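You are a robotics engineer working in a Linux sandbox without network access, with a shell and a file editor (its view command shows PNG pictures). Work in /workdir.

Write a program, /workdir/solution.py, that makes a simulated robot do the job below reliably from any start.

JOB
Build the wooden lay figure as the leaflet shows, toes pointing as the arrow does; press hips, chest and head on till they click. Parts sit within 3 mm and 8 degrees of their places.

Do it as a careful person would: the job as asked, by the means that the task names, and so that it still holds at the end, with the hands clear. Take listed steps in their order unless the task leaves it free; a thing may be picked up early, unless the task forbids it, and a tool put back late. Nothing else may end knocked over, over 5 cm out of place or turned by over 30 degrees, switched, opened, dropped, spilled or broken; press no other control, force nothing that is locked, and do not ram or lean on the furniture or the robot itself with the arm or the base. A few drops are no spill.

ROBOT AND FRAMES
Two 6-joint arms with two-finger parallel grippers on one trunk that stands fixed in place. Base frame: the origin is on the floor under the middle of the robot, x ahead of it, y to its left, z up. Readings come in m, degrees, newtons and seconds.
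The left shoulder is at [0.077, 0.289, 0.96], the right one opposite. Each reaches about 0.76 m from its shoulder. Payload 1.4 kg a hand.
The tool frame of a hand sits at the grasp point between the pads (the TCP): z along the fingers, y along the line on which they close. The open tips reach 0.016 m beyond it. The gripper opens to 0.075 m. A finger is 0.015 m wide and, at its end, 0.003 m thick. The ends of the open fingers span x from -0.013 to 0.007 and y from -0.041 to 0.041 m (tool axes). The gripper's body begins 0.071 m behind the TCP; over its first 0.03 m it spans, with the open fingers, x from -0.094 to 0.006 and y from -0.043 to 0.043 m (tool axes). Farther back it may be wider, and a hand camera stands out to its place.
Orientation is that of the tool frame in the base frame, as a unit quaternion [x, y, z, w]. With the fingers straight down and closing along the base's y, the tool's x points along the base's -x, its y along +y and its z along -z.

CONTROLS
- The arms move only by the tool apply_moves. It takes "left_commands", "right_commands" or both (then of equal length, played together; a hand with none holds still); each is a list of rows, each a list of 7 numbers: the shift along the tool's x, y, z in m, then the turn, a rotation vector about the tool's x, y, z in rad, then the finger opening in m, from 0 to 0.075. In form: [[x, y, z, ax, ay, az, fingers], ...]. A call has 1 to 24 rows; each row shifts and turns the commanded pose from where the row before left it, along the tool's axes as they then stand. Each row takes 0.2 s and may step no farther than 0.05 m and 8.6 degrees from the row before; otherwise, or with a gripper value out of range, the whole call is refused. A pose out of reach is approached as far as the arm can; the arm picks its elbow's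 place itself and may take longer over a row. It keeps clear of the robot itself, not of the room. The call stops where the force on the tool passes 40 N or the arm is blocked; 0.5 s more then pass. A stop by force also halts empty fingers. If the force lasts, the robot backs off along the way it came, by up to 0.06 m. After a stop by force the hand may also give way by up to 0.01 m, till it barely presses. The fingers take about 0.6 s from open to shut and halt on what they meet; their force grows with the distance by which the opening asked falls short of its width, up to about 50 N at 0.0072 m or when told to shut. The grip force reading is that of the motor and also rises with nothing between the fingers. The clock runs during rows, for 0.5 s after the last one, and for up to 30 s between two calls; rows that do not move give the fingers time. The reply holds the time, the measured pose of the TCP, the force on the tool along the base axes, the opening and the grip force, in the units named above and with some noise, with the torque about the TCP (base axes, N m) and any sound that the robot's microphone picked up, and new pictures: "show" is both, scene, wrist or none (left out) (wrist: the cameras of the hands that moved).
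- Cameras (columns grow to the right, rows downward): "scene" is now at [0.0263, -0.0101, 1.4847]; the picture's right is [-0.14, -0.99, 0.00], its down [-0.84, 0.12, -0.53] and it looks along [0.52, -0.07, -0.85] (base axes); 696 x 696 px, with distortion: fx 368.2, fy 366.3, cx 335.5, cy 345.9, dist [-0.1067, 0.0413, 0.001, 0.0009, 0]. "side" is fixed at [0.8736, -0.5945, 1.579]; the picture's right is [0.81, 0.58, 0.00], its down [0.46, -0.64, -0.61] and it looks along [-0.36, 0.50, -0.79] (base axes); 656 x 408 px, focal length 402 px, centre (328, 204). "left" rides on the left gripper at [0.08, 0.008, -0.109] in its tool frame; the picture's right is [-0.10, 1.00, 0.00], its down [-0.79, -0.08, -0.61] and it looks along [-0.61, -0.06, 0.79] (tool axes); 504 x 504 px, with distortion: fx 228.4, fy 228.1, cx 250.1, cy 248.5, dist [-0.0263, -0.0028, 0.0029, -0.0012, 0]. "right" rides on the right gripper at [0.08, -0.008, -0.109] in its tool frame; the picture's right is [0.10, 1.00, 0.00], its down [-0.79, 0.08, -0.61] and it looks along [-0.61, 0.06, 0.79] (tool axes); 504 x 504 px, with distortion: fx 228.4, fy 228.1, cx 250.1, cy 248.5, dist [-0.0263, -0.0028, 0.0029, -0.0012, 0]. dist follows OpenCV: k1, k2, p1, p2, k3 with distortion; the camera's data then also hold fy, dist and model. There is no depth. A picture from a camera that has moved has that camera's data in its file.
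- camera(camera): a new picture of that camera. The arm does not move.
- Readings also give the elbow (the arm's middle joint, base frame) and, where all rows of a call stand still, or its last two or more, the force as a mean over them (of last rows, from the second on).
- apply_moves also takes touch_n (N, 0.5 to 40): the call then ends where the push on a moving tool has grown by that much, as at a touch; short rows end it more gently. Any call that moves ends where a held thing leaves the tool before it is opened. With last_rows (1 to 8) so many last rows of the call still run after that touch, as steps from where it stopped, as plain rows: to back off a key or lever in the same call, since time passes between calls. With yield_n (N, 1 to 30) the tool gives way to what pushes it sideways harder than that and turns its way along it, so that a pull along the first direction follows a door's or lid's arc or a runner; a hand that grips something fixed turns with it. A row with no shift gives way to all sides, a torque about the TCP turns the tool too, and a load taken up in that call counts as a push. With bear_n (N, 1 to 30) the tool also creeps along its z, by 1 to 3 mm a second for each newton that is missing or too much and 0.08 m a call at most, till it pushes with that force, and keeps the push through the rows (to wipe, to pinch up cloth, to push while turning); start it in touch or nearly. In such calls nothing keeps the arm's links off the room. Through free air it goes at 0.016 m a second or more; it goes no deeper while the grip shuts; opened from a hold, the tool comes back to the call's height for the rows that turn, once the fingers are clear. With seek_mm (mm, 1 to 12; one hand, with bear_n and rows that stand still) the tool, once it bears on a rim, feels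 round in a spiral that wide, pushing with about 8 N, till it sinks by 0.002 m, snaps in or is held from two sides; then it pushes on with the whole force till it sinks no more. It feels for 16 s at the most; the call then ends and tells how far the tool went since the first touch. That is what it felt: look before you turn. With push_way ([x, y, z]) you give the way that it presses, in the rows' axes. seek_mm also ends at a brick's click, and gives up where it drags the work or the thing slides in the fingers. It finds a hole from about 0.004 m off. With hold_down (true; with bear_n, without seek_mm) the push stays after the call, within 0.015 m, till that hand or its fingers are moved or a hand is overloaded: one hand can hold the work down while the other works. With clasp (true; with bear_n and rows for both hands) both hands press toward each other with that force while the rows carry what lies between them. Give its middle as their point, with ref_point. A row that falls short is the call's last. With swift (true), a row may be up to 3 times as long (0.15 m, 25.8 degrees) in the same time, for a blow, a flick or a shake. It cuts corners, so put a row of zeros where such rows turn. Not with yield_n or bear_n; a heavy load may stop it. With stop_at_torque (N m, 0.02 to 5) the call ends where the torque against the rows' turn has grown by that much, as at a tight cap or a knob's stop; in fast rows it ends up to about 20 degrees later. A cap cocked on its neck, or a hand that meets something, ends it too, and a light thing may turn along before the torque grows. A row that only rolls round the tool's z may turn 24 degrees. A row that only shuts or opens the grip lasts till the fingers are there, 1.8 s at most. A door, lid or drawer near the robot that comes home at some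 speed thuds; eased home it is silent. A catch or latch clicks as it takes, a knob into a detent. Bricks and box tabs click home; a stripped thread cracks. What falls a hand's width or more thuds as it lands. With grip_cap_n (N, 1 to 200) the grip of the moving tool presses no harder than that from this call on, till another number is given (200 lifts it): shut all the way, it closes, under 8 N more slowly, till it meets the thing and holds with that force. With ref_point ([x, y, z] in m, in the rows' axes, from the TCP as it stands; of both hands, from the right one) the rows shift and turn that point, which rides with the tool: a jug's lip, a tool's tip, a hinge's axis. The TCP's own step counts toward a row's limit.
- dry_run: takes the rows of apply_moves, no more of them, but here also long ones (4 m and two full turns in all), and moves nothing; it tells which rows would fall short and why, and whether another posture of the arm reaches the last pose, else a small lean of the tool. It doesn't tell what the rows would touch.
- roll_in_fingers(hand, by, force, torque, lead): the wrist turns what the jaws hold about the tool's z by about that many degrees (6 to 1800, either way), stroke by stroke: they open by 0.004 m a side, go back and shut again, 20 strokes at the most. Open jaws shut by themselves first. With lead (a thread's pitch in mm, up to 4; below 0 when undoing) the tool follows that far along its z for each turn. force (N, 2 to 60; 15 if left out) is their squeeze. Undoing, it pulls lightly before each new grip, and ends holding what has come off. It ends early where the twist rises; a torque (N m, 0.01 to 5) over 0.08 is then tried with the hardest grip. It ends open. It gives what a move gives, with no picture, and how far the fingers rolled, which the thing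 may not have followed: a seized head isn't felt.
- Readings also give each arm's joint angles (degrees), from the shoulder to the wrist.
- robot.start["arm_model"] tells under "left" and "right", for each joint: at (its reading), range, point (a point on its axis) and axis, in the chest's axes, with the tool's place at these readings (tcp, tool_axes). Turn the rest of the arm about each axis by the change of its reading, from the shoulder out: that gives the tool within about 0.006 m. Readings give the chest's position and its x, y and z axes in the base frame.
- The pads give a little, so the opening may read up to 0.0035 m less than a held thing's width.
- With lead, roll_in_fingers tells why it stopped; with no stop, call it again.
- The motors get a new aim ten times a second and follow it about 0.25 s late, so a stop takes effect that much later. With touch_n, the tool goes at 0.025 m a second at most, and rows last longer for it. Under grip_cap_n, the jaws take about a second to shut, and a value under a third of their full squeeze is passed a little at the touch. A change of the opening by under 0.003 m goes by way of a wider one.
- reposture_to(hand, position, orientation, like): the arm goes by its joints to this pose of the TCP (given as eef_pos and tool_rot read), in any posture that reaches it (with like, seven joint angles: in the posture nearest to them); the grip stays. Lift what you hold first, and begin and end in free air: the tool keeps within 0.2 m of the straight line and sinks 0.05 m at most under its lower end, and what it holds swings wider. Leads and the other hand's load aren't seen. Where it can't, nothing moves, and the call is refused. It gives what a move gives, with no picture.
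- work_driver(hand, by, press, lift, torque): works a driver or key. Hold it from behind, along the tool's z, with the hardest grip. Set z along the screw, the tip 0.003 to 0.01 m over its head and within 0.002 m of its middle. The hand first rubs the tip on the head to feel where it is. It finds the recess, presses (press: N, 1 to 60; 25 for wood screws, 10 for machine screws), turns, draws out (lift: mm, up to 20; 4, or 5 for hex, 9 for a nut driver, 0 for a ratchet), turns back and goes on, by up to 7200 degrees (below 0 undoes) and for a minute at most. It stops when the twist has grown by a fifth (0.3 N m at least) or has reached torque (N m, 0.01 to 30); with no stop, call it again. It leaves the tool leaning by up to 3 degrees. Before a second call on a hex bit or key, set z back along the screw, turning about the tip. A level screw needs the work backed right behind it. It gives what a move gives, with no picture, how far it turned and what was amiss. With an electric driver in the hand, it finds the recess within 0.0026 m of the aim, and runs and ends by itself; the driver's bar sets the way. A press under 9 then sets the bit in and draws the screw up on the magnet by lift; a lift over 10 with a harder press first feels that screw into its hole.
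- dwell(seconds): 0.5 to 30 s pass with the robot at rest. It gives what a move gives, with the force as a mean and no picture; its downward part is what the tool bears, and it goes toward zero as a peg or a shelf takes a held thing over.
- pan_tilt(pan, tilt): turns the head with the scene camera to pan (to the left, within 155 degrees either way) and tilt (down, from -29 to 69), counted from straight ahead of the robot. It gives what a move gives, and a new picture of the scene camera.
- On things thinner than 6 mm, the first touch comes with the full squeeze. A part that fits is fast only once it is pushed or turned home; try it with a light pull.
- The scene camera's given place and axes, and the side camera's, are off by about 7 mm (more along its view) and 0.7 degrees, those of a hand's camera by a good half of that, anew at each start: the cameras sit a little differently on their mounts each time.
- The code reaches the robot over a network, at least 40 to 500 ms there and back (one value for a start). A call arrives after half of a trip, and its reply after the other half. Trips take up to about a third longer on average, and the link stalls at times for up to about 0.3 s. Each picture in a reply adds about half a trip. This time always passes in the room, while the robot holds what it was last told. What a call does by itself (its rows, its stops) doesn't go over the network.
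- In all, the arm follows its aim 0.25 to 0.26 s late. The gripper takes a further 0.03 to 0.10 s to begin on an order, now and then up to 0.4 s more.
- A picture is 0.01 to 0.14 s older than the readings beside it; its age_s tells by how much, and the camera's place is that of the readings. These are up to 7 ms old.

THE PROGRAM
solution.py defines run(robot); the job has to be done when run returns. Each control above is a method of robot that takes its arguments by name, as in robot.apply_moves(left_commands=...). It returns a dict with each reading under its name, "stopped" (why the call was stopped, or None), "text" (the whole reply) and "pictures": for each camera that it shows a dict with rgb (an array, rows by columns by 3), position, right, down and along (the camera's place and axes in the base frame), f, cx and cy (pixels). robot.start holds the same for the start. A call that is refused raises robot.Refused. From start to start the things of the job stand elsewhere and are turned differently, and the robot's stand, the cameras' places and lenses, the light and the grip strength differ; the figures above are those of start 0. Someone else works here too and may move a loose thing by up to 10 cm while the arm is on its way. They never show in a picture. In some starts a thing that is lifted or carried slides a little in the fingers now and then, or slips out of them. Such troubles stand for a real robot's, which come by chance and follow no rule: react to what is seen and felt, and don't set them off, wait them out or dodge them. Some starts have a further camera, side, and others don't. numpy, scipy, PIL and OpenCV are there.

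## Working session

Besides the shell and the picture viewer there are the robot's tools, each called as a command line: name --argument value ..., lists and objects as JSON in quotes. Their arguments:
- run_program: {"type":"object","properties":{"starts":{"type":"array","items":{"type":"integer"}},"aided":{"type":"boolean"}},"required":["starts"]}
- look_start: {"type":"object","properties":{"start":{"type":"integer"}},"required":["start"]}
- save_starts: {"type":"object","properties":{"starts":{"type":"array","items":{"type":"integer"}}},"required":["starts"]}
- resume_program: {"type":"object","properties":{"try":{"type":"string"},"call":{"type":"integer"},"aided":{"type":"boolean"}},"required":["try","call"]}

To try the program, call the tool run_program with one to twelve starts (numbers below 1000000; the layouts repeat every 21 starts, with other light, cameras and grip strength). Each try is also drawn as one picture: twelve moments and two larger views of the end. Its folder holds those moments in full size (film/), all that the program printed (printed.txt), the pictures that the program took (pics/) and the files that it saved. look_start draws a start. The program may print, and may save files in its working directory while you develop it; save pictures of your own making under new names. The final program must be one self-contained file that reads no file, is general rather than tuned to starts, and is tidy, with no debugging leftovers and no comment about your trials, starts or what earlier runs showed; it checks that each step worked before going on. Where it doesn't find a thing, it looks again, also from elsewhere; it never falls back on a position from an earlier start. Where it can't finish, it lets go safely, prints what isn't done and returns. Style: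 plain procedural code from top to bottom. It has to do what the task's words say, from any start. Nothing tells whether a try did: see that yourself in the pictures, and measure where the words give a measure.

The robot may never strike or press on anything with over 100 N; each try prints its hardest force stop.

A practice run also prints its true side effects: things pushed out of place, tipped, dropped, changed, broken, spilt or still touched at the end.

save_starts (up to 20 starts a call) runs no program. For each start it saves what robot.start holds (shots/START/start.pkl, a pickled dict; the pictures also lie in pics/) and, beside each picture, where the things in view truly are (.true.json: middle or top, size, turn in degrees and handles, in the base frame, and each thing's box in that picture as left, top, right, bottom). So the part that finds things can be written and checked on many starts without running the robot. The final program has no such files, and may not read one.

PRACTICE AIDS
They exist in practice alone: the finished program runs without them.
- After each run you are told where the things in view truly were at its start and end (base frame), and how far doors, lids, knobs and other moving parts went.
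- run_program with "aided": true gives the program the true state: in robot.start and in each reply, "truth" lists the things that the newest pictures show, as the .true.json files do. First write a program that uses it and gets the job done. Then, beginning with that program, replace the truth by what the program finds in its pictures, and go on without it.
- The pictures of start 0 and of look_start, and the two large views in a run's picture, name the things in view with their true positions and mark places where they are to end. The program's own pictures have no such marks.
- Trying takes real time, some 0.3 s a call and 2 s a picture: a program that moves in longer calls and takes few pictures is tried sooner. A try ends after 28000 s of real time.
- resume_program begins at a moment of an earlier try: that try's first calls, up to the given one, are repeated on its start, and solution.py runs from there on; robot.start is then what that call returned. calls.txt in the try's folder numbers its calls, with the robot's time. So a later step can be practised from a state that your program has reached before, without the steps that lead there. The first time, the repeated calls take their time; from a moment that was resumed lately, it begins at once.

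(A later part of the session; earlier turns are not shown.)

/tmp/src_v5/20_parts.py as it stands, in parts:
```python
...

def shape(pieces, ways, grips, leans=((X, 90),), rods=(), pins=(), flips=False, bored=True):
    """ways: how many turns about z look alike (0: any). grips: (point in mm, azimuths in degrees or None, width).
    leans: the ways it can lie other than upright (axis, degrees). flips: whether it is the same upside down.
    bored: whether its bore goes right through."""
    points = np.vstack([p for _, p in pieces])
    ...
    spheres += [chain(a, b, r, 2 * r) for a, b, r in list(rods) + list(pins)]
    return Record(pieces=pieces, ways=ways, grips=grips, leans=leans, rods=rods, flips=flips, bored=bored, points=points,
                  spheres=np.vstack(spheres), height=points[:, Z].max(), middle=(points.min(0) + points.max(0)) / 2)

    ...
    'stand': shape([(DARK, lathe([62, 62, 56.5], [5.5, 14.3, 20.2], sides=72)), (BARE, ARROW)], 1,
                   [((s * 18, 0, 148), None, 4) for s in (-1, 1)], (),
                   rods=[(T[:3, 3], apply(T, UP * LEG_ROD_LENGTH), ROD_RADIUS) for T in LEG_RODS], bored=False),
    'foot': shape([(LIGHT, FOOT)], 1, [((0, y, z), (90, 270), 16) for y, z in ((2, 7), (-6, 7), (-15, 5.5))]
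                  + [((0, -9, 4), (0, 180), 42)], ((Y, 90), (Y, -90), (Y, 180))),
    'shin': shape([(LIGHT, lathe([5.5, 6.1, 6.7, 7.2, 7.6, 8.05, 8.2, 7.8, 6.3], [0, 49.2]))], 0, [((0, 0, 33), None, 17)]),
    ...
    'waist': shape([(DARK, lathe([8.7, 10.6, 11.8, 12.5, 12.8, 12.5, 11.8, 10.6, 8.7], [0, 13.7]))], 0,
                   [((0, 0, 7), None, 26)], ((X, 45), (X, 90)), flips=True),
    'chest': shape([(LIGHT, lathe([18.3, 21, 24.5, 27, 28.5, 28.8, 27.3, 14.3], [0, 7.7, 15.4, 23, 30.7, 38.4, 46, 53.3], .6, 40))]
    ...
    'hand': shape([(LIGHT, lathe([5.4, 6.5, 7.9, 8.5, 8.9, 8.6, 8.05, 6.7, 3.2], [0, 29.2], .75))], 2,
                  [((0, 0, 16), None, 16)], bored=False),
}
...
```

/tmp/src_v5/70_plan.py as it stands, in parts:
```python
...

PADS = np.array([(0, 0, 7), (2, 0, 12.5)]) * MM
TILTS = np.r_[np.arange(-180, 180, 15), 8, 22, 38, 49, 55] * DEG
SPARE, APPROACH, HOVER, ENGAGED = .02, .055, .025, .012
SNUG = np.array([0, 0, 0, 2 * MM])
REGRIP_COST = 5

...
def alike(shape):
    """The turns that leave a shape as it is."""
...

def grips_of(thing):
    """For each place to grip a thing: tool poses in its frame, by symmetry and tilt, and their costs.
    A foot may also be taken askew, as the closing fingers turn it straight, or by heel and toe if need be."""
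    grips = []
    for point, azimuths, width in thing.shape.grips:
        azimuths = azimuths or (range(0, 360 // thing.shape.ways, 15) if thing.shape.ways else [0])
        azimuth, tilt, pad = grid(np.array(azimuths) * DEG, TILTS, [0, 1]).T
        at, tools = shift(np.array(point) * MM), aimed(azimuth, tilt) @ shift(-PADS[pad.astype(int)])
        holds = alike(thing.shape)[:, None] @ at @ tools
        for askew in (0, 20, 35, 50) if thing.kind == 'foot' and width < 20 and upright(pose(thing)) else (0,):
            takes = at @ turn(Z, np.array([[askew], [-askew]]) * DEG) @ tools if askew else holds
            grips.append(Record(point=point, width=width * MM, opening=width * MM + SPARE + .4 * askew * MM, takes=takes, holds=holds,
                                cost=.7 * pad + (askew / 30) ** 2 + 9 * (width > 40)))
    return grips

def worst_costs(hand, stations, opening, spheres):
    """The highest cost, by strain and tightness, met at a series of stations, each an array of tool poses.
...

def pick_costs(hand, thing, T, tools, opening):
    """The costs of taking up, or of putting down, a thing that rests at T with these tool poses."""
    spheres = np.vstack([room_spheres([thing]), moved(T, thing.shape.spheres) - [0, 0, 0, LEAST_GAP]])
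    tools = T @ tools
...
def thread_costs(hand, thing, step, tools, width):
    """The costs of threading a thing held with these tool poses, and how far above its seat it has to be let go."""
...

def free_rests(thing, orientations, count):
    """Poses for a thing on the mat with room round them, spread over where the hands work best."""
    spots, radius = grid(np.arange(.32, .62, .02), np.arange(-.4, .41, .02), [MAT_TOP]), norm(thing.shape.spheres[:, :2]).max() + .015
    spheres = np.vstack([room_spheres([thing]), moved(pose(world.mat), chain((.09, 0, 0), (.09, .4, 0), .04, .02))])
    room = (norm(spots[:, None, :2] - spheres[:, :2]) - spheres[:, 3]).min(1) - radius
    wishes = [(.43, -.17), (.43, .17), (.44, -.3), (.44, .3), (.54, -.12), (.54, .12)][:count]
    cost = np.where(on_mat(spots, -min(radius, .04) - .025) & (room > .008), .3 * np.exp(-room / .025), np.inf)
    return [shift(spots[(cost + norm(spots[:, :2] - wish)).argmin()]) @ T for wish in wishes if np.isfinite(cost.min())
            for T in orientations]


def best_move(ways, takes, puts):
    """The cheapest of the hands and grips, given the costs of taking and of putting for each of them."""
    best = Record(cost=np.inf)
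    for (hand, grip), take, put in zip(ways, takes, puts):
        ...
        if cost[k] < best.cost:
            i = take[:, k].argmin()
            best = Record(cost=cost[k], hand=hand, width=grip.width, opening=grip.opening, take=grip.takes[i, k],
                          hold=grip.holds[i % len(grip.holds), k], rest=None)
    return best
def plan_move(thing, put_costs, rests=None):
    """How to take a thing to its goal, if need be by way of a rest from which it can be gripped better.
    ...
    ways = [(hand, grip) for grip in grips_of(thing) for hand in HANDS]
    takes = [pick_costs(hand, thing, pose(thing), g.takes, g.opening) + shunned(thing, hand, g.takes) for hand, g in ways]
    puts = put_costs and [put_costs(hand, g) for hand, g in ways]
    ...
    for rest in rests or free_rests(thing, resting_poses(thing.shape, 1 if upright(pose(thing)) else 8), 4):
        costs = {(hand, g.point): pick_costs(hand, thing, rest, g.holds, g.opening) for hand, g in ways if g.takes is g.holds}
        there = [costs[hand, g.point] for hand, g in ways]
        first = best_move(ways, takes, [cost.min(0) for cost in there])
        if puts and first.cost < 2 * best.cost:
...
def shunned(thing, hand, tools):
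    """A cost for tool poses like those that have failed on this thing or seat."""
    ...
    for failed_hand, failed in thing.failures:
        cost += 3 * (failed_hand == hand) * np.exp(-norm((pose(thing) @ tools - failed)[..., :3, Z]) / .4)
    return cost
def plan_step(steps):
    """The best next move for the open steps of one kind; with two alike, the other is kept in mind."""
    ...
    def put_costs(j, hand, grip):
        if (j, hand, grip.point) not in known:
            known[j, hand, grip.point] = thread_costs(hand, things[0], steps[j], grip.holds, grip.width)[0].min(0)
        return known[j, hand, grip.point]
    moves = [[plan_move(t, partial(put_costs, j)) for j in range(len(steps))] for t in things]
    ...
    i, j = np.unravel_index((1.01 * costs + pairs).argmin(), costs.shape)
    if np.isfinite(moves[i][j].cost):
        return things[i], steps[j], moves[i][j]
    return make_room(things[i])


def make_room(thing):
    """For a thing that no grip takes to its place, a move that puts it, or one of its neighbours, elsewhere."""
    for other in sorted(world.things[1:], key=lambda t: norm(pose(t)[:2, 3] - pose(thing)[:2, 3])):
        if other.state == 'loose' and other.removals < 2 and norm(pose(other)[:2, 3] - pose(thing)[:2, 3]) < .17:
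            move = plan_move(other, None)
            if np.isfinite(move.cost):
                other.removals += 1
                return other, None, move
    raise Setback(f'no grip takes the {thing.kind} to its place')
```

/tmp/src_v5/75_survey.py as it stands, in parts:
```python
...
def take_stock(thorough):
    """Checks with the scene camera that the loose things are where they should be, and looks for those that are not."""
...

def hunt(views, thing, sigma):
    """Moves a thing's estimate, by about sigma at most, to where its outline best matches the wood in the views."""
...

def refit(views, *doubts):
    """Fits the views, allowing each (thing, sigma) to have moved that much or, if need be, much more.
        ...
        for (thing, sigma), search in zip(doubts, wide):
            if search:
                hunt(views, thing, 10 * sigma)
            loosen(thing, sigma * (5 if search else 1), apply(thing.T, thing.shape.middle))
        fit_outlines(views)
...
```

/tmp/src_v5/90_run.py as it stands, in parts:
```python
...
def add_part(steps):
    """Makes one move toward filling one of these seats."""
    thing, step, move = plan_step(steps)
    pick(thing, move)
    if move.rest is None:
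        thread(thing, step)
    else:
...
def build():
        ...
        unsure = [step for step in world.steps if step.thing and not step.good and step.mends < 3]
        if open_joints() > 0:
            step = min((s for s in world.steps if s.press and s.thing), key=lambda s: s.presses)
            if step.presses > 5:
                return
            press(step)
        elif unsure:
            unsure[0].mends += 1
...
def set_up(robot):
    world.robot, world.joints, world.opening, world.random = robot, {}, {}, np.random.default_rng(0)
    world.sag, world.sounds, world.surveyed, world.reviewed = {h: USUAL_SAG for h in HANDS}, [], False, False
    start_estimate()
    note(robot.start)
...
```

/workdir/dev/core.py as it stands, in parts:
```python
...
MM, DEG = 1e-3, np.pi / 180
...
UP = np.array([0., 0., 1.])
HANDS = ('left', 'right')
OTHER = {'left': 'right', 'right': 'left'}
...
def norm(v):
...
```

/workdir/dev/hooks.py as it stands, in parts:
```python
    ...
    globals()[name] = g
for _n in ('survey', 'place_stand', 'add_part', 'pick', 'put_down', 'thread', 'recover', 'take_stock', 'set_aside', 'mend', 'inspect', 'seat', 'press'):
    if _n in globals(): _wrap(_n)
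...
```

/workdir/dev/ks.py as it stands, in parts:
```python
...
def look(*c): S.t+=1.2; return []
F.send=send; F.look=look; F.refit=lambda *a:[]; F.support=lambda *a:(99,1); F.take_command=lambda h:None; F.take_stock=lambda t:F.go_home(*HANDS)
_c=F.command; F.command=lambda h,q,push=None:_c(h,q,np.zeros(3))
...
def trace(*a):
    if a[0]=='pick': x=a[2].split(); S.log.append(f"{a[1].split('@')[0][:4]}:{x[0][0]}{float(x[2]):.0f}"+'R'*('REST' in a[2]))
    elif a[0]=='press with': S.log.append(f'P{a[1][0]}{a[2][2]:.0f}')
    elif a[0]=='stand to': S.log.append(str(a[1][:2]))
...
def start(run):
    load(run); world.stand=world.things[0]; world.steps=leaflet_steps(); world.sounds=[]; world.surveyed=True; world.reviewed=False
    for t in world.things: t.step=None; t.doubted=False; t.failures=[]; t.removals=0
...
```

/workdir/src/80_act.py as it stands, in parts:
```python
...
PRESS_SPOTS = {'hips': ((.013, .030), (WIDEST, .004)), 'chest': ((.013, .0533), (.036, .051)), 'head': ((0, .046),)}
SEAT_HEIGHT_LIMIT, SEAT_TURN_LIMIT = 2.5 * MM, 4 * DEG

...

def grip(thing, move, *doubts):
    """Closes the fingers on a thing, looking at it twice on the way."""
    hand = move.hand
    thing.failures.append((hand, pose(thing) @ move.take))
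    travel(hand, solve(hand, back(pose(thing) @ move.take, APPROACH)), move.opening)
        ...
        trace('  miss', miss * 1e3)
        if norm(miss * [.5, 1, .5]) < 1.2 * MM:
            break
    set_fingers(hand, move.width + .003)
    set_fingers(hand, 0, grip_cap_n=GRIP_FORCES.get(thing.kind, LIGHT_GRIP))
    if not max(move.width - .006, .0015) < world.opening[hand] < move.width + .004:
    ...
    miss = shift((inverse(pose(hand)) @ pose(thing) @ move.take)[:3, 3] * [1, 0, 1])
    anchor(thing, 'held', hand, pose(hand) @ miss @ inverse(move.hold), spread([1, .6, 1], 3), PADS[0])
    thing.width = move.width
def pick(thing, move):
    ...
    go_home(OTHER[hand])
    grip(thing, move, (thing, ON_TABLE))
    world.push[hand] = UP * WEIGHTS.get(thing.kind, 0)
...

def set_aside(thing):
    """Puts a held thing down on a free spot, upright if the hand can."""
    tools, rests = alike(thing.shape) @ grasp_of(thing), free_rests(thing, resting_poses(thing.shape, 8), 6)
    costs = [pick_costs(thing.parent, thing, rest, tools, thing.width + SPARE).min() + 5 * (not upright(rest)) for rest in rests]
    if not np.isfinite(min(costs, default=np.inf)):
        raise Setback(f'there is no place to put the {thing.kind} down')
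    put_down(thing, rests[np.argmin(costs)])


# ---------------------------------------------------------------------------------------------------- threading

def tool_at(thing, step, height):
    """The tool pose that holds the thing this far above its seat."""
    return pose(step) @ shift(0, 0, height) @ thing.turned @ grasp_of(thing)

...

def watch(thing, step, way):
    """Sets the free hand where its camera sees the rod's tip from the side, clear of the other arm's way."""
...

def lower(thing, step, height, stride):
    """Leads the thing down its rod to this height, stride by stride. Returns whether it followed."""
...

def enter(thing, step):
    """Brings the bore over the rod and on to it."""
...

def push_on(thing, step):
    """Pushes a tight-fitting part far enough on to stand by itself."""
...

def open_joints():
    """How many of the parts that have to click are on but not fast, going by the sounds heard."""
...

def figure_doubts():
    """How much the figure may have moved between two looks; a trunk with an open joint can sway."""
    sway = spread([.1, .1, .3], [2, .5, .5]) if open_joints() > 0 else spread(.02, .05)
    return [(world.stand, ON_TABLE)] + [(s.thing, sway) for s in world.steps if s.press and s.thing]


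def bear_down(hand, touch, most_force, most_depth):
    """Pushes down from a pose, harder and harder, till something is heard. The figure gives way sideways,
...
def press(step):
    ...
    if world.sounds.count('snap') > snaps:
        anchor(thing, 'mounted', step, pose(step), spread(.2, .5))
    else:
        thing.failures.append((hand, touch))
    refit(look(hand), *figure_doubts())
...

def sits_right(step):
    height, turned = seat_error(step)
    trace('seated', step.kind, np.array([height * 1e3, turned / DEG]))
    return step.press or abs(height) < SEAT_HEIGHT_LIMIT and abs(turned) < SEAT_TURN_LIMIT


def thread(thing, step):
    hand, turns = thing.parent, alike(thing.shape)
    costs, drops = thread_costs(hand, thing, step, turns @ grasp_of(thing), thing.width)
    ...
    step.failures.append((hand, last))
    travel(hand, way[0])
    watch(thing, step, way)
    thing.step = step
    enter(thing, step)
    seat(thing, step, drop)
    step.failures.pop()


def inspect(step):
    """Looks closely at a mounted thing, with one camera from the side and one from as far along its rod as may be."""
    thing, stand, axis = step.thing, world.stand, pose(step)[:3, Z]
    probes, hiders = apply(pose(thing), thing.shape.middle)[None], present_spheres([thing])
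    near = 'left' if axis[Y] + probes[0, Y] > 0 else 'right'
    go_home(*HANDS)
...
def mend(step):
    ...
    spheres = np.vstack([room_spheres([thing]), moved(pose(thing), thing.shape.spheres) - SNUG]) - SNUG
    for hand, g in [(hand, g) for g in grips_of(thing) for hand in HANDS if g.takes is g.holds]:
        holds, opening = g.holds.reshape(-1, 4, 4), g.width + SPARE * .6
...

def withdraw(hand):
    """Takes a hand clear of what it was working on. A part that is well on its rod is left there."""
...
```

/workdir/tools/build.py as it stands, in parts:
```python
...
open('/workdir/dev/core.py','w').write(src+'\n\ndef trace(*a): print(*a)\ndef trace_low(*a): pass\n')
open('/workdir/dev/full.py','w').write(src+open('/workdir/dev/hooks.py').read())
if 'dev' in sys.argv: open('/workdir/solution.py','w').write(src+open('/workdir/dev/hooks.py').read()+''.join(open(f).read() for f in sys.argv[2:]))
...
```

```bash
cd /workdir; cp -r src /tmp/src_v6; python - <<'E'
import sys; sys.path.insert(0,'tools')
from ed import *
# ---- grips
sub('src/20_parts.py','''def shape(pieces, ways, grips, leans=((X, 90),), rods=(), pins=(), flips=False, bored=True):
    """ways: how many turns about z look alike (0: any). grips: (point in mm, azimuths in degrees or None, width).
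    leans: the ways it can lie other than upright (axis, degrees). flips: whether it is the same upside down.
    bored: whether its bore goes right through."""''','''def shape(pieces, ways, grips, makeshifts=(), leans=((X, 90),), rods=(), pins=(), flips=False, bored=True):
    """ways: how many turns about z look alike (0: any). grips: (point in mm, azimuths in degrees or None, width).
    makeshifts: further grips, in which it may turn. leans: the ways it can lie other than upright (axis, degrees).
    flips: whether it is the same upside down. bored: whether its bore goes right through."""''')
sub('src/20_parts.py','''    return Record(pieces=pieces, ways=ways, grips=grips, leans=leans, rods=rods, flips=flips, bored=bored, points=points,
                  spheres=np.vstack(spheres), height=points[:, Z].max(), middle=(points.min(0) + points.max(0)) / 2)''',
'''    return Record(pieces=pieces, ways=ways, grips=grips, makeshifts=makeshifts, leans=leans, rods=rods, flips=flips,
                  bored=bored, points=points, spheres=np.vstack(spheres), height=points[:, Z].max(),
                  middle=(points.min(0) + points.max(0)) / 2)''')
sub('src/20_parts.py',"[((s * 18, 0, 148), None, 4) for s in (-1, 1)], (),","[((s * 18, 0, 148), None, 4) for s in (-1, 1)], leans=(),")
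sub('src/20_parts.py','''for y, z in ((2, 7), (-6, 7), (-15, 5.5))]
                  + [((0, -9, 4), (0, 180), 42)], ((Y, 90), (Y, -90), (Y, 180))),''','''for y, z in ((2, 7), (-6, 7), (-15, 5.5))],
                  [((0, -9, 4), (0, 180), 42)], leans=((Y, 90), (Y, -90), (Y, 180))),''')
sub('src/20_parts.py',"[((0, 0, 7), None, 26)], ((X, 45), (X, 90)), flips=True),","[((0, 0, 7), None, 26)], leans=((X, 45), (X, 90)), flips=True),")
sub('src/20_parts.py',"[((0, 0, 16), None, 16)], bored=False),","[((0, 0, 16), (0,), 14)], [((0, 0, 16), (30, 60, 75, 90, 105, 120, 150), 16.5)], bored=False),")
between('src/70_plan.py','def grips_of(thing):','def worst_costs','''def grips_of(thing):
    """For each place to grip a thing: tool poses in its frame, by symmetry and by tilt, and their costs."""
    grips, shape = [], thing.shape
    for i, (point, azimuths, width) in enumerate([*shape.grips, *shape.makeshifts]):
        azimuths = azimuths or (range(0, 360 // shape.ways, 15) if shape.ways else [0])
        azimuth, tilt, pad = grid(np.array(azimuths) * DEG, TILTS, range(len(PADS))).T
        holds = alike(shape)[:, None] @ shift(np.array(point) * MM) @ aimed(azimuth, tilt) @ shift(-PADS[pad.astype(int)])
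        grips.append(Record(index=i, width=width * MM, opening=width * MM + SPARE, holds=holds, cost=.5 * pad ** 2,
                            makeshift=i >= len(shape.grips)))
    return grips


''')
sub('src/70_plan.py',"PADS = np.array([(0, 0, 7), (2, 0, 12.5)]) * MM","PADS = np.array([(0, 0, 7), (1, 0, 10), (2, 0, 12.5)]) * MM")
sub('src/70_plan.py',"8, 22, 38, 49, 55] * DEG","8, 22, 38, 49, 52, 55, 57.5, 62] * DEG")
sub('src/70_plan.py','''            i = take[:, k].argmin()
            best = Record(cost=cost[k], hand=hand, width=grip.width, opening=grip.opening, take=grip.takes[i, k],
                          hold=grip.holds[i % len(grip.holds), k], rest=None)''','''            best = Record(cost=cost[k], hand=hand, width=grip.width, opening=grip.opening,
                          hold=grip.holds[take[:, k].argmin(), k], rest=None)''')
sub('src/70_plan.py',"takes = [pick_costs(hand, thing, pose(thing), g.takes, g.opening) + shunned(thing, hand, g.takes) for hand, g in ways]",
 "takes = [pick_costs(hand, thing, pose(thing), g.holds, g.opening) + shunned(thing, hand, g.holds) for hand, g in ways]")
sub('src/70_plan.py','''        costs = {(hand, g.point): pick_costs(hand, thing, rest, g.holds, g.opening) for hand, g in ways if g.takes is g.holds}
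        there = [costs[hand, g.point] for hand, g in ways]
''','''        there = [pick_costs(hand, thing, rest, g.holds, g.opening) for hand, g in ways]
''')
sub('src/70_plan.py','''        if (j, hand, grip.point) not in known:
            known[j, hand, grip.point] = thread_costs(hand, things[0], steps[j], grip.holds, grip.width)[0].min(0)
        return known[j, hand, grip.point]''','''        if (j, hand, grip.index) not in known:
            known[j, hand, grip.index] = thread_costs(hand, things[0], steps[j], grip.holds, grip.width)[0].min(0)
        return known[j, hand, grip.index] + MAKESHIFT_COST * grip.makeshift''')
sub('src/70_plan.py',"REGRIP_COST = 5","REGRIP_COST, MAKESHIFT_COST = 5, 10")
sub('src/70_plan.py',"cost += 3 * (failed_hand == hand)","cost += 5 * (failed_hand == hand)")
s=open('src/80_act.py').read().replace('move.take','move.hold'); open('src/80_act.py','w').write(s)
# ---- blocked grips
sub('src/80_act.py','''        if norm(miss * [.5, 1, .5]) < 1.2 * MM:
            break
''','''        if norm(miss * [.5, 1, .7]) < 1.2 * MM:
            break
    if norm(miss) > .004:
        world.sag[hand] = USUAL_SAG
        raise Setback(f'the fingers do not get to the {thing.kind}')
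''')
sub('src/80_act.py','def grip(thing, move, *doubts):','def grip(thing, move, force, *doubts):')
sub('src/80_act.py','grip_cap_n=GRIP_FORCES.get(thing.kind, LIGHT_GRIP))','grip_cap_n=force)')
sub('src/80_act.py','grip(thing, move, (thing, ON_TABLE))','grip(thing, move, GRIP_FORCES.get(thing.kind, LIGHT_GRIP), (thing, ON_TABLE))')
# ---- set aside
between('src/80_act.py','def set_aside(thing):','# -----','''def set_aside(thing):
    """Puts a held thing down on a free spot: upright if the hand can, else lying, else just as it is held."""
    shape, grasp = thing.shape, grasp_of(thing)
    as_held = laid_down(shape, aimed(np.array([-.5, .5]), np.full(2, 25 * DEG)) @ inverse(grasp))
    for orientations in resting_poses(shape, 8), as_held, shift(UP * .012) @ as_held:
        rests = free_rests(thing, orientations, 6)
        costs = [pick_costs(thing.parent, thing, rest, alike(shape) @ grasp, thing.width + SPARE).min() + 5 * (not upright(rest))
                 for rest in rests]
        if np.isfinite(min(costs, default=np.inf)):
            return put_down(thing, rests[np.argmin(costs)])
    raise Setback(f'there is no place to put the {thing.kind} down')


''')
# ---- watch / enter / thread
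between('src/80_act.py','def watch(thing, step, way):','def lower(','''def watch(thing, step, way, afresh):
    """Sets the free hand where its camera sees the rod's tip from the side, clear of the other arm's way;
    afresh: from another side than now."""
    hand, watcher = thing.parent, OTHER[thing.parent]
    tip, row = pose(step) @ shift(0, 0, step.length), pose(world.stand)[:3, X]
    F = true_frames(hand, solve(hand, tool_at(thing, step, step.length)))
    across = unit(np.cross(tip[:3, Z], tip[:3, 3] - apply(F[-1], LENS[hand])))
    now = unit(tip[:3, 3] - apply(pose(watcher), LENS[watcher]))

    def preference(directions, distances):
        in_line, stale = np.exp(-(directions @ np.cross(UP, row) / .3) ** 4), np.exp(-(norm(directions - now) / .35) ** 2)
        return 12 * distances - 6 * abs(directions @ across) + 2 * abs(directions[:, Z] + .3) + 5 * in_line + 5 * afresh * stale
    spheres = np.vstack([room_spheres(), arm_at(hand, way, thing.width)])
    screens = [(F[-1], piece) for piece in hand_pieces(hand, thing.width)] + [(F[i], piece) for i, piece in ARM_PIECES]
    travel(watcher, viewpoint(watcher, apply(tip, grid([0], [0], [-.011, -.003])), preference, spheres, screens), WIDEST)


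''')
between('src/80_act.py','def enter(thing, step):','def push_on','''def enter(thing, step, hop):
    """Brings the bore over the rod, or by hop beside where the rod seems to be, and down. Returns whether it went on."""
    hand, tip = thing.parent, step.length
    thing.turned[:2, 3] += hop[:2]
    confirm(look(*HANDS), (thing, IN_FINGERS), *figure_doubts())
    for height in .017, .009:
        glide(hand, tool_at(thing, step, tip + height), learn=.8)
    confirm(look(*HANDS), (thing, IN_FINGERS), *figure_doubts())
    for _ in range(4):
        glide(hand, tool_at(thing, step, tip + .0035), learn=.6)
        trace('  aim', mouth(thing, step) * 1e3 - [0, 0, tip * 1e3], hop * 1e3)
        if norm(mouth(thing, step)[:2]) < .8 * MM:
            break
    if norm(mouth(thing, step)[:2]) < .002:
        lower(thing, step, max(tip - .009, .002), .006)
        confirm(look(*HANDS), (thing, IN_FINGERS), *figure_doubts())
        where = mouth(thing, step)
        trace('mouth', where * 1e3 - [0, 0, tip * 1e3])
        if where[Z] < tip - (.0025 if step.press else .004) and norm((where + hop / 2)[:2]) < .0015 + norm(hop) / 2:
            return True
    lift_off(thing, step)
    thing.turned[:2, 3] -= hop[:2]
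    return False


''')
between('src/80_act.py','''    travel(hand, way[0])
    watch(thing, step, way)''','def inspect','''    travel(hand, way[0])
    side = unit((thing.turned @ grasp_of(thing))[:3, Y] * [1, 1, 0])
    for hops in HOPS:
        watch(thing, step, way, hops is not HOPS[0])
        thing.step = step
        if any(enter(thing, step, (np.cross(side, UP) * ahead + side * aside) * MM) for ahead, aside in hops):
            seat(thing, step, drop)
            step.failures.pop()
            return
    raise Setback(f'the {thing.kind} did not find its rod')


''')
sub('src/80_act.py','SEAT_HEIGHT_LIMIT, SEAT_TURN_LIMIT = 2.5 * MM, 4 * DEG','''HOPS = [(0, 0), (0, 0), (1.8, 0), (-1.8, 0)], [(0, 0), (0, 1.6), (0, -1.6), (3, 0), (-3, 0)]''')
between('src/80_act.py','def sits_right(step):','def thread(','''def sits_right(step):
    """Once the trunk is on, a part is let be unless it is near the limit, as a new grip may shake the figure apart."""
    height, turned = seat_error(step)
    trace('seated', step.kind, np.array([height * 1e3, turned / DEG]))
    return step.press or abs(height) < 2.5 * MM and abs(turned) < (6.5 if joints() else 4) * DEG


''')
# ---- joints
between('src/80_act.py','def open_joints():','def figure_doubts','''def joints():
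    """The filled seats whose parts have to click."""
    return [step for step in world.steps if step.press and step.thing]


def open_joints():
    """How many of them are not fast, going by the sounds heard."""
    return len(joints()) - world.sounds.count('snap') + world.sounds.count('pop')


def likeliest_open():
    """The seat whose joint needs a press, if any: after a pop the hips, which are the weakest; else the newest."""
    if open_joints() <= 0:
        for step in joints():
            step.presses = 2
    elif world.sounds.count('pop') > world.pops:
        joints()[0].presses = -1
    world.pops = world.sounds.count('pop')
    return min(joints(), key=lambda step: step.presses) if open_joints() > 0 else None


''')
sub('src/80_act.py',"for s in world.steps if s.press and s.thing]\n\n\ndef bear_down","for s in joints()]\n\n\ndef bear_down")
sub('src/80_act.py','''        anchor(thing, 'mounted', step, pose(step), spread(.2, .5))
''','''        anchor(thing, 'mounted', step, pose(step), spread(.2, .5))
        step.presses = 2
''')
between('src/80_act.py','''    for hand, g in [(hand, g) for g in grips_of(thing) for hand in HANDS if''','def withdraw','''    for hand, g in [(hand, g) for g in grips_of(thing) for hand in HANDS]:
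        holds, opening = g.holds.reshape(-1, 4, 4), g.width + SPARE * .6
        now = pose(thing) @ holds
        stations = [now, pose(step) @ holds] + [now @ shift(0, 0, -z) for z in (APPROACH / 2, APPROACH)]
        cost = worst_costs(hand, stations, opening, spheres) + shunned(thing, hand, holds) + np.tile(g.cost, len(g.holds))
        cost += MAKESHIFT_COST * g.makeshift
        if cost.min() < best.cost:
            best = Record(cost=cost.min(), hand=hand, width=g.width, opening=opening, hold=holds[cost.argmin()], rest=None)
    if not np.isfinite(best.cost):
        raise Setback(f'the mounted {thing.kind} cannot be gripped')
    go_home(OTHER[best.hand])
    grip(thing, best, 4, (thing, on_rod(thing)), (world.stand, ON_TABLE))
    thing.turned, thing.step = np.eye(4), step
    thing.turned = shift(mouth(thing, step) * [1, 1, 0])
    glide(best.hand, tool_at(thing, step, mouth(thing, step)[Z]), pace=.6)
    seat(thing, step, 0)


''')
sub('src/90_run.py','''        if open_joints() > 0:
            step = min((s for s in world.steps if s.press and s.thing), key=lambda s: s.presses)
            if step.presses > 5:
                return
            press(step)
''','''        joint = likeliest_open()
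        if joint:
            if joint.presses > 5:
                return
            press(joint)
''')
sub('src/90_run.py',"    world.sag, world.sounds, world.surveyed, world.reviewed = {h: USUAL_SAG for h in HANDS}, [], False, False\n",
"    world.sag, world.sounds, world.pops = {h: USUAL_SAG for h in HANDS}, [], 0\n    world.surveyed = world.reviewed = False\n")
E
grep -n "joints" src/*.py | grep -v "joints_for\|true_joints\|world.joints\|view.joints\|open_joints" | cut -c1-150
```

```text
src/30_arm.py:15:    """Poses of the six joints and, last, of the tool."""
src/40_filter.py:54:def pose(body, joints=None):
src/40_filter.py:60:    return pose(body.parent, joints) @ nudged(body.T, world.x[six(body.at)])
src/40_filter.py:69:def jacobian(body, joints):
src/40_filter.py:78:    return carried(jacobian(body.parent, joints), body.at, pose(body.parent, joints)[:3, :3], pose(body, joints)[:3, 3])
src/40_filter.py:98:    """What is known of an arm's play fades as its joints travel."""
src/60_space.py:24:    """A cost that grows near the joints' limits and is infinite beyond them."""
src/65_motion.py:43:    """What to ask of the soft joints for the true posture q, with the tool pushing with the given force."""
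src/65_motion.py:125:    """Moves the tool straight to a pose, so smoothly that the joints trail their commands evenly.
src/80_act.py:168:def joints():
src/80_act.py:175:    return len(joints()) - world.sounds.count('snap') + world.sounds.count('pop')
src/80_act.py:181:        for step in joints():
src/80_act.py:184:        joints()[0].presses = -1
src/80_act.py:192:    return [(world.stand, ON_TABLE)] + [(s.thing, sway) for s in joints()]
src/80_act.py:278:    return step.press or abs(height) < 2.5 * MM and abs(turned) < (6.5 if joints() else 4) * DEG
```

```bash
cd /workdir; sed -i 's/def joints():/def snap_seats():/; s/len(joints())/len(snap_seats())/; s/in joints():/in snap_seats():/; s/joints()\[0\]/snap_seats()[0]/; s/min(joints(), key/min(snap_seats(), key/; s/for s in joints()\]/for s in snap_seats()]/; s/6.5 if joints() else/6.5 if snap_seats() else/' src/80_act.py; grep -n "snap_seats\|[^_]joints()" src/80_act.py | cut -c1-140; python - <<'E'
import sys; sys.path.insert(0,'tools')
from ed import *
sub('src/70_plan.py','''def pick_costs(hand, thing, T, tools, opening):''','''def pick_costs(hand, thing, T, tools, opening, ignore=()):''')
sub('src/70_plan.py','''np.vstack([room_spheres([thing]), moved(T, thing.shape.spheres) - [0, 0, 0, LEAST_GAP]])''','''np.vstack([room_spheres([thing, *ignore]), moved(T, thing.shape.spheres) - [0, 0, 0, LEAST_GAP]])''')
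between('src/70_plan.py','''    if np.isfinite(moves[i][j].cost):''',None,'''    return things[i], steps[j], moves[i][j]


def plan_drag(thing):
    """How to pull a thing toward where the hands work best, with the shut fingertips on its top.
    Returns the hand, the tool's pose in the thing's frame and the pull."""
    T, others = pose(thing), room_spheres([thing])
    points = apply(T, thing.shape.points)
    top = points[points[:, Z] > points[:, Z].max() - MM].mean(0)
    azimuth, tilt, roll = grid(np.arange(0, 360, 10), np.arange(0, 71, 2.5), [-60, -30, 0, 30, 60]).T * DEG
    tools, corners = aimed(azimuth, tilt) @ turn(Z, roll), FINGERTIP[[0, 2]]
    tools = shift(top) @ tools @ shift(-corners[apply(tools, corners)[..., Z].argmin(1)])
    wish = heading(np.array([.45, .25 * np.sign(top[Y])]) - top[:2])
    for off in np.array([0, 30, -30, 60, -60, 90, -90]) * DEG:
        pull = turn(Z, wish + off)[:3, X] * .04
        lane = moved(shift(np.outer([.5, 1], pull)) @ T, thing.shape.spheres)
        if sphere_gap(lane, others).min() > .003 and level(top + 1.5 * pull) <= level(top):
            stations = [shift(step) @ tools for step in (0 * UP, pull / 2, pull, UP * .02, pull + UP * .02)]
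            costs = np.array([worst_costs(hand, stations, 0, others) + abs(roll) + tilt for hand in HANDS])
            if np.isfinite(costs.min()):
                i, k = np.unravel_index(costs.argmin(), costs.shape)
                return HANDS[i], inverse(T) @ tools[k], pull
    raise Setback(f'no hand gets to the {thing.kind}')
''')
sub('src/80_act.py','''# ---------------------------------------------------------------------------------------------------- threading
''','''def drag(thing):
    hand, tool, pull = plan_drag(thing)
    go_home(OTHER[hand])
    travel(hand, solve(hand, shift(UP * .02) @ pose(thing) @ tool), .002)
    set_fingers(hand, .002)
    confirm(look(hand), (thing, ON_TABLE))
    for height in .008, .004:
        glide(hand, shift(UP * height) @ pose(thing) @ tool, learn=.8)
    thing.doubted = True
    for step in 0 * pull, pull:
        glide(hand, shift(step) @ pose(thing) @ tool, push=-UP * .7, pace=.7)
    set_loose(thing, shift(pull) @ pose(thing), 5, 10)
    glide(hand, shift(UP * .02) @ pose(thing) @ tool)
    take_stock(thorough=False)


def make_room(thing):
    """For a thing that no grip takes to its place: moves it or a neighbour aside, or drags it into reach."""
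    gaps = [(norm(pose(t)[:2, 3] - pose(thing)[:2, 3]), t.at, t) for t in world.things[1:] if t.state == 'loose']
    near = [t for gap, _, t in sorted(gaps) if gap < .17]
    in_reach = any(np.isfinite(pick_costs(hand, thing, pose(thing), g.holds, g.opening, near)).any()
                   for g in grips_of(thing) for hand in HANDS)
    for other in [t for t in near if in_reach and t.removals < 2]:
        move = plan_move(other, None)
        if np.isfinite(move.cost):
            other.removals += 1
            pick(other, move)
            return put_down(other, move.rest)
    thing.removals += 1
    if thing.removals > 8:
        raise Setback(f'no grip takes the {thing.kind} to its place')
    drag(thing)


# ---------------------------------------------------------------------------------------------------- threading
''')
sub('src/90_run.py','''    thing, step, move = plan_step(steps)
''','''    thing, step, move = plan_step(steps)
    if not np.isfinite(move.cost):
        return make_room(thing)
''')
between('src/75_survey.py','def hunt(views, thing, sigma):','def refit','''def contrast(view, piece, pixels):
    """How much more of the piece's wood lies just inside these outline points than just outside."""
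    image = view.material[piece.material]
    return sum(sample(image, pixels - d * piece.normals) - sample(image, pixels + d * piece.normals) for d in (1.5, 3)) / 2


def wooden_pieces(views, thing):
    return [(view, f) for view in views for f in features(view) if f.thing is thing and f.material in (LIGHT, DARK, SOMBRE)]


def find_turn(views, thing):
    """Turns a mounted thing's estimate about its rod to where its outline best matches the wood in the views."""
    poses, scores = thing.T @ turn(Z, np.arange(0, 360 // thing.shape.ways, 10) * DEG), []
    for thing.T in poses:
        contrasts = np.concatenate([np.zeros(20)] + [contrast(v, f, f.pixels) for v, f in wooden_pieces(views, thing)])
        scores.append(contrasts.mean())
    trace('  turn', np.array(scores))
    thing.T = poses[np.argmax(scores)]


def hunt(views, thing, sigma):
    """Moves a thing's estimate, by about sigma at most, to where its outline best matches the wood in the views."""
    axes, pivot = pose(thing.parent)[:3, :3], shift(thing.shape.middle)
    for scale in 1, .6, .3, .15:
        steps = world.random.normal(size=(500, 6)) * sigma * scale * np.linspace(0, 1.5, 500)[:, None]
        middle, score = (pose(thing) @ pivot)[:3, 3], -np.square(steps / (sigma + 1e-9)).sum(1) * 20
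        for view, f in wooden_pieces(views, thing):
            points = f.points + (steps[:, None, :3] + np.cross(steps[:, None, 3:], (f.points - middle) @ axes)) @ axes.T
            score += contrast(view, f, project(view, points.reshape(-1, 3))[0].reshape(len(steps), -1, 2)).sum(1)
        thing.T = nudged(thing.T @ pivot, steps[score.argmax()]) @ inverse(pivot)


''')
sub('src/75_survey.py','''            if search:
                hunt(views, thing, 10 * sigma)
            loosen(thing, sigma * (5 if search else 1), apply(thing.T, thing.shape.middle))''','''            spins = thing.state == 'mounted' and thing.shape.ways and not thing.parent.press
            if search:
                find_turn(views, thing) if spins else hunt(views, thing, 10 * sigma)
            loosen(thing, sigma * (2 if spins else 5) ** search, apply(thing.T, thing.shape.middle * (not spins)))''')
sub('dev/hooks.py',"'seat', 'press'):","'seat', 'press', 'drag', 'make_room'):")
sub('dev/ks.py',"world.sounds=[];","world.sounds=[]; world.pops=0;")
sub('dev/ks.py',"    elif a[0]=='press with'","    elif a[0]=='drag': S.log.append('DRAG'+a[1][:22])\n    elif a[0]=='press with'")
sub('dev/ks.py',"F.take_stock=lambda t:F.go_home(*HANDS)","F.take_stock=lambda thorough:F.go_home(*HANDS)")
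E
python tools/build.py; cat > dev/ft.py <<'E'
import sys; sys.path.insert(0,'/workdir/dev')
from snap import *
import time
run='026_start9'
for s,n in (187,193),(226,230),(263,268):
    step,=snap(run,s); e=at(run,n)
    for h in HANDS: age_play(h,np.ones(6))
    views=[classify(new_view(c,p)) for c,p in e['pictures'].items()]
    t0=time.time(); print(seat_error(step)[1]/DEG, len(full._refit(views,(step.thing,2*on_rod(step.thing)),(world.stand,ON_TABLE))),support(step.thing,views),seat_error(step)[0]*1e3,seat_error(step)[1]/DEG,time.time()-t0)
E
cd /tmp/rp; python /workdir/dev/ft.py
```

```text
168:def snap_seats():
175:    return len(snap_seats()) - world.sounds.count('snap') + world.sounds.count('pop')
181:        for step in snap_seats():
184:        snap_seats()[0].presses = -1
186:    return min(snap_seats(), key=lambda step: step.presses) if open_joints() > 0 else None
192:    return [(world.stand, ON_TABLE)] + [(s.thing, sway) for s in snap_seats()]
278:    return step.press or abs(height) < 2.5 * MM and abs(turned) < (6.5 if snap_seats() else 4) * DEG
[   0      0s cpu   3]   turn [11.7   2.25 -1.78 -3.47 -3.19  0.43  1.67  4.94  5.01 15.51 16.85 20.05 18.05 13.73 11.69 10.8  11.83 12.12 12.22 10.11  6.54  5.24  3.47  4.01  1.31  4.54 10.44 18.   23.23 26.73 25.08 67.83 58.96 29.67 16.52 11.31]
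16.711920168441537 0 (56.0, 0.9107142857142857) -0.788423923667736 -37.319221679429695 1.5907154083251953
[   0      0s cpu   5]   turn [12.09  4.51  1.71  0.7   1.63  2.14  5.83  7.45 10.15 16.   24.76 30.69 30.23 29.49 24.44 19.4  17.45 15.94 14.73 12.5  10.09  6.64  8.44  7.61  5.28  7.14 13.09 23.36 34.95 43.85 49.58 82.79 84.31 35.56 20.23 14.01]
12.11764485436401 0 (49.0, 0.8979591836734694) -1.0744199054444348 -37.22012002052484 1.6309230327606201
[   0      0s cpu   8]   turn [ 19.77  17.73  14.81  11.55  10.36  12.48  15.3   13.39  17.47  24.53  29.96  33.44  37.45  38.19  39.6   37.98  35.07  29.44  27.92  26.95  23.85  19.49  14.39  13.81  14.73  15.25  20.53  33.92  48.66  60.12  69.23
  91.74 120.93  62.09  33.64  24.29]
8.211045879334373 0 (73.0, 0.8904109589041096) 0.23332647550611263 -37.22929094072531 1.58742094039917
```

```bash
cd /tmp/rp; export OMP_NUM_THREADS=1; grep -n "RUNS" /workdir/dev/r1.py | head -3; (timeout 560 python /workdir/dev/ks.py 16 0 1 2 3 4 5 > /tmp/ks_a.txt 2>&1 &  timeout 560 python /workdir/dev/ks.py 6 7 9 10 12 14 15 > /tmp/ks_b.txt 2>&1; wait); cat /tmp/ks_a.txt /tmp/ks_b.txt | cut -c1-520
```

```text
31:    for run in sys.argv[1:] or RUNS:
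16 cpu 168 sim 1645 18 [0.42 0.  ] stan:l6R foot:l9R foot:r4 DRAGfoot@[0.194, 0.109, 0. foot:l7 shin:r1 shin:r1 knee:l3 knee:r3 thig:r1 thig:l1 hips:r3 Pr20 wais:r3 uppe:r9R DRAGchest@[0.721, 0.017, 0 fore:r6R DRAGchest@[0.692, 0.043, 0 DRAGchest@[0.662, 0.07, 0. ches:l4 Pl30 DRAGhead@[0.805, -0.208, 0 head:r9R head:l2 Pl30 uppe:r1 uppe:l1 fore:r1 fore:l1 hand:r2 hand:r7R hand:l2
0 cpu 91 sim 1489 18 [ 0.55 -0.02] stan:l6R foot:l9R foot:r3 DRAGfoot@[0.63, -0.23, 0.7 DRAGfoot@[0.614, -0.267, 0 foot:r9R foot:r4 shin:r1 shin:r1 knee:l3 knee:r3 thig:r1 thig:l1 hips:r4 Pr35 wais:l3 ches:r6 Pr40 head:r4 Pr45 uppe:l1 uppe:r1 fore:r1 fore:l1 hand:r8R hand:l3 hand:r12R hand:r11
1 cpu 91 sim 1384 18 [ 0.41 -0.04] stan:r6R foot:l8 foot:l9R foot:r5 shin:l1 shin:r1 knee:r3 knee:l4 thig:l0 thig:l1 hips:r2 Pr15 wais:r3 ches:r4 Pr25 head:r3 Pr30 uppe:l1 uppe:r1 fore:l1 fore:r1 hand:r2 hand:r6R hand:l2
2 cpu 126 sim 1361 18 [ 0.45 -0.05] stan:l6R foot:l5 foot:l18R foot:l13 shin:l1 shin:r1 knee:l3 knee:r3 thig:l1 thig:l1 hips:r2 Pr15 wais:r3 ches:r6 Pr25 head:r2 Pr30 uppe:r1 uppe:l1 fore:r1 fore:l1 hand:r3 hand:r6R hand:l2
3 cpu 81 sim 1388 18 [0.44 0.03] stan:r6R foot:l5 foot:l9R foot:r4 shin:l1 shin:r1 knee:l3 knee:r3 thig:l1 thig:l1 hips:r3 Pl20 wais:r3 ches:r4 Pl30 head:l2 Pl30 uppe:l1 uppe:r1 fore:l1 fore:r1 hand:r2 hand:r8R hand:l2
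6 cpu 87 sim 1408 18 [0.48 0.  ] stan:r6R foot:r4 foot:l9R foot:r4 shin:l1 shin:l1 knee:r3 knee:l3 thig:l1 thig:l1 hips:r3 Pr25 wais:r3 ches:r6 Pr35 head:r3 Pr40 uppe:l1 uppe:r1 fore:r1 fore:r6R fore:l1 hand:r2 hand:r7R hand:l2
7 cpu 84 sim 1381 18 [ 0.46 -0.01] stan:l6R foot:r7 foot:l9R foot:r4 shin:l1 shin:l1 knee:l3 knee:l4 thig:l0 thig:r1 hips:r3 Pr25 wais:r3 ches:r6 Pr35 head:l3 Pl35 uppe:l1 uppe:r1 fore:l1 fore:r1 hand:r2 hand:r7R hand:l2
9 cpu 73 sim 1347 18 [0.45 0.  ] stan:r6R foot:l4 foot:r5 shin:l1 shin:l1 knee:l3 knee:r3 thig:l0 thig:l1 hips:r3 Pr25 wais:r3 ches:r4 Pr30 head:r3 Pr35 uppe:r1 uppe:l1 fore:l1 fore:r1 hand:r2 hand:r7R hand:l2
10 cpu 107 sim 1366 18 [0.42 0.  ] stan:r6R foot:r4 foot:l8 shin:r1 shin:l1 knee:l3 knee:r3 thig:l0 thig:r1 hips:r2 Pr20 wais:r2 ches:r4 Pr30 head:r2 Pr35 uppe:l1 uppe:r1 fore:r1 fore:r6R fore:l1 hand:r2 hand:r7R hand:l2
12 cpu 103 sim 1397 18 [0.42 0.  ] stan:l6R foot:l4 foot:l9R foot:r3 shin:l1 shin:l1 knee:l3 knee:l3 thig:l1 thig:l1 hips:l2 Pl20 wais:r3 ches:r4 Pr30 head:r2 Pr35 uppe:l1 uppe:r1 fore:r1 fore:r4 hand:r2 hand:r7R hand:l2
14 cpu 90 sim 1313 18 [ 0.41 -0.03] stan:r6R foot:r8 foot:l8 shin:l1 shin:r1 knee:l3 knee:r3 thig:l0 thig:r1 hips:r2 Pr15 wais:r2 ches:r4 Pr25 head:r2 Pr30 uppe:r1 uppe:r4 fore:l1 fore:r1 hand:r3 hand:r6R hand:l2
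```

```bash
cd /tmp/rp; export OMP_NUM_THREADS=1; cat > /workdir/dev/why.py <<'E'
# why.py LAYOUT KIND X Y : what bars the grips of a thing
import sys; sys.path.insert(0,'/workdir/dev')
from ks import *
run=[r for r in RUNS if r.endswith('start'+sys.argv[1])][0]; start(run)
t=min([t for t in world.things if t.kind==sys.argv[2]],key=lambda t:norm(pose(t)[:2,3]-np.array(sys.argv[3:5],float))); T=pose(t)
print(T[:3,3],'yaw',heading(T[:2,X])/DEG,'on mat',on_mat(T[:3,3]),'mat',pose(world.mat)[:3,3],heading(pose(world.mat)[:2,X])/DEG)
loose=[o for o in world.things]
for g in grips_of(t):
    for h in HANDS:
        tools=(T@g.holds).reshape(-1,4,4); q=solve(h,tools); ok=np.isfinite(strain(h,q))
        if not ok.any(): print(g.index,h,'out of reach'); continue
        gap0=clearance(h,q[ok],g.opening,NOTHING); gap1=clearance(h,q[ok],g.opening,moved(T,t.shape.spheres)-[0,0,0,LEAST_GAP])
        c=pick_costs(h,t,T,g.holds,g.opening,loose); c2=pick_costs(h,t,T,g.holds,g.opening); k=gap0.argmax()
        print(g.index,h,'reach',ok.sum(),f'best table gap {gap0.max()*1e3:.1f} tilt {np.degrees(np.arccos(-tools[ok][k,2,2])):.0f} own {gap1.max()*1e3:.1f} alone {c.min():.1f} crowd {c2.min():.1f}')
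E
for a in "16 chest .72 0" "16 head .8 -.2" "0 foot .63 -.23" "16 foot .19 .1"; do echo "== $a"; python /workdir/dev/why.py $a; done
```

```text
== 16 chest .72 0
[0.72 0.02 0.74] yaw 4.246751421787223 on mat True mat [0.57 0.11 0.74] 46.60771577459828
0 left reach 16 best table gap 8.1 tilt 62 own -15.5 alone inf crowd inf
0 right reach 16 best table gap 8.1 tilt 62 own -15.5 alone inf crowd inf
1 left reach 68 best table gap 48.6 tilt 55 own 4.7 alone 2.0 crowd 2.0
1 right reach 51 best table gap 41.8 tilt 57 own -7.1 alone inf crowd inf
== 16 head .8 -.2
[ 0.81 -0.21  0.74] yaw 2.9354406773479988e-06 on mat True mat [0.57 0.11 0.74] 46.60771577459828
0 left out of reach
0 right reach 20 best table gap -36.3 tilt 75 own -36.3 alone inf crowd inf
== 0 foot .63 -.23
[ 0.63 -0.23  0.74] yaw -2.9436656855833236 on mat True mat [ 0.64 -0.06  0.74] 5.031903732762637
0 left out of reach
0 right out of reach
1 left out of reach
1 right out of reach
2 left out of reach
2 right out of reach
3 left out of reach
3 right reach 33 best table gap 2.8 tilt 22 own 2.8 alone inf crowd inf
== 16 foot .19 .1
[0.19 0.11 0.74] yaw 152.09134688911698 on mat True mat [0.57 0.11 0.74] 46.60771577459828
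0 left reach 72 best table gap -4.3 tilt 30 own -4.3 alone inf crowd inf
0 right reach 39 best table gap -28.0 tilt 0 own -28.0 alone inf crowd inf
1 left reach 72 best table gap -2.1 tilt 30 own -2.1 alone inf crowd inf
1 right reach 39 best table gap -25.6 tilt 0 own -25.6 alone inf crowd inf
2 left reach 76 best table gap 2.1 tilt 30 own 2.1 alone inf crowd inf
2 right reach 39 best table gap -21.4 tilt 0 own -21.4 alone inf crowd inf
3 left reach 24 best table gap 0.7 tilt 30 own 0.7 alone inf crowd inf
3 right reach 75 best table gap 2.6 tilt 49 own 2.6 alone inf crowd inf
```

```bash
cd /workdir; python - <<'E'
import sys; sys.path.insert(0,'tools')
from ed import *
sub('src/20_parts.py',"[((0, -9, 4), (0, 180), 42)]","[((0, -9, 4.7), (0, 180), 42)]")
between('src/70_plan.py','def free_rests','def best_move','''def free_rests(thing, orientations, count):
    """Poses for a thing on the mat with room round them, spread over where the hands work best."""
    spots = grid(np.arange(.32, .62, .02), np.arange(-.4, .41, .02), [MAT_TOP])
    radius = norm(thing.shape.points - thing.shape.middle).max() + .008
    spheres = np.vstack([room_spheres([thing]), moved(pose(world.mat), chain((.09, 0, 0), (.09, .4, 0), .04, .02))])
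    room = (norm(spots[:, None, :2] - spheres[:, :2]) - spheres[:, 3]).min(1) - radius
    wishes = [(.43, -.17), (.43, .17), (.44, -.3), (.44, .3), (.54, -.12), (.54, .12)][:count]
    cost = np.where(on_mat(spots, -min(radius, .04) - .025) & (room > .008), .3 * np.exp(-room / .025), np.inf)
    rests = [shift(spots[(cost + norm(spots[:, :2] - wish)).argmin()]) @ T for wish in wishes if np.isfinite(cost.min())
             for T in orientations]
    return [rest for rest in rests if sphere_gap(moved(rest, thing.shape.spheres), spheres) > .01]


''')
E
python tools/build.py; cd /tmp/rp; export OMP_NUM_THREADS=1; (timeout 400 python /workdir/dev/ks.py 16 4 > /tmp/ks_a.txt 2>&1 &  timeout 400 python /workdir/dev/ks.py 0 5 15 > /tmp/ks_b.txt 2>&1; wait); cat /tmp/ks_a.txt /tmp/ks_b.txt | cut -c1-520
```

```text
16 cpu 98 sim 1553 18 [0.42 0.  ] stan:l6R foot:l9R foot:r4 DRAGfoot@[0.194, 0.109, 0. foot:l7 shin:r1 shin:r1 knee:l3 knee:r3 thig:r1 thig:l1 hips:r3 Pr20 wais:r3 ches:l9R ches:r4 Pr30 DRAGhead@[0.805, -0.208, 0 head:r9R head:l2 Pl30 uppe:r1 uppe:r7R uppe:l1 fore:r1 fore:l1 hand:r2 hand:r7R hand:l2
4 cpu 72 sim 1396 18 [0.42 0.01] stan:l6R foot:l9R foot:r3 foot:l9R foot:r3 shin:l1 shin:l1 knee:l3 knee:l3 thig:l1 thig:l1 hips:r2 Pr20 wais:l3 ches:r7 Pr30 head:l2 Pl30 uppe:r1 uppe:l2 fore:r1 fore:l1 hand:r2 hand:l2
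0 cpu 72 sim 1441 18 [ 0.55 -0.02] stan:l6R foot:l9R foot:r3 foot:r10R foot:r4 shin:r1 shin:r1 knee:l3 knee:r3 thig:r1 thig:l1 hips:r4 Pr35 wais:l3 ches:r6 Pr40 head:r4 Pr45 uppe:l1 uppe:r1 fore:r1 fore:l1 hand:r8R hand:l3 hand:r12R hand:r11
```

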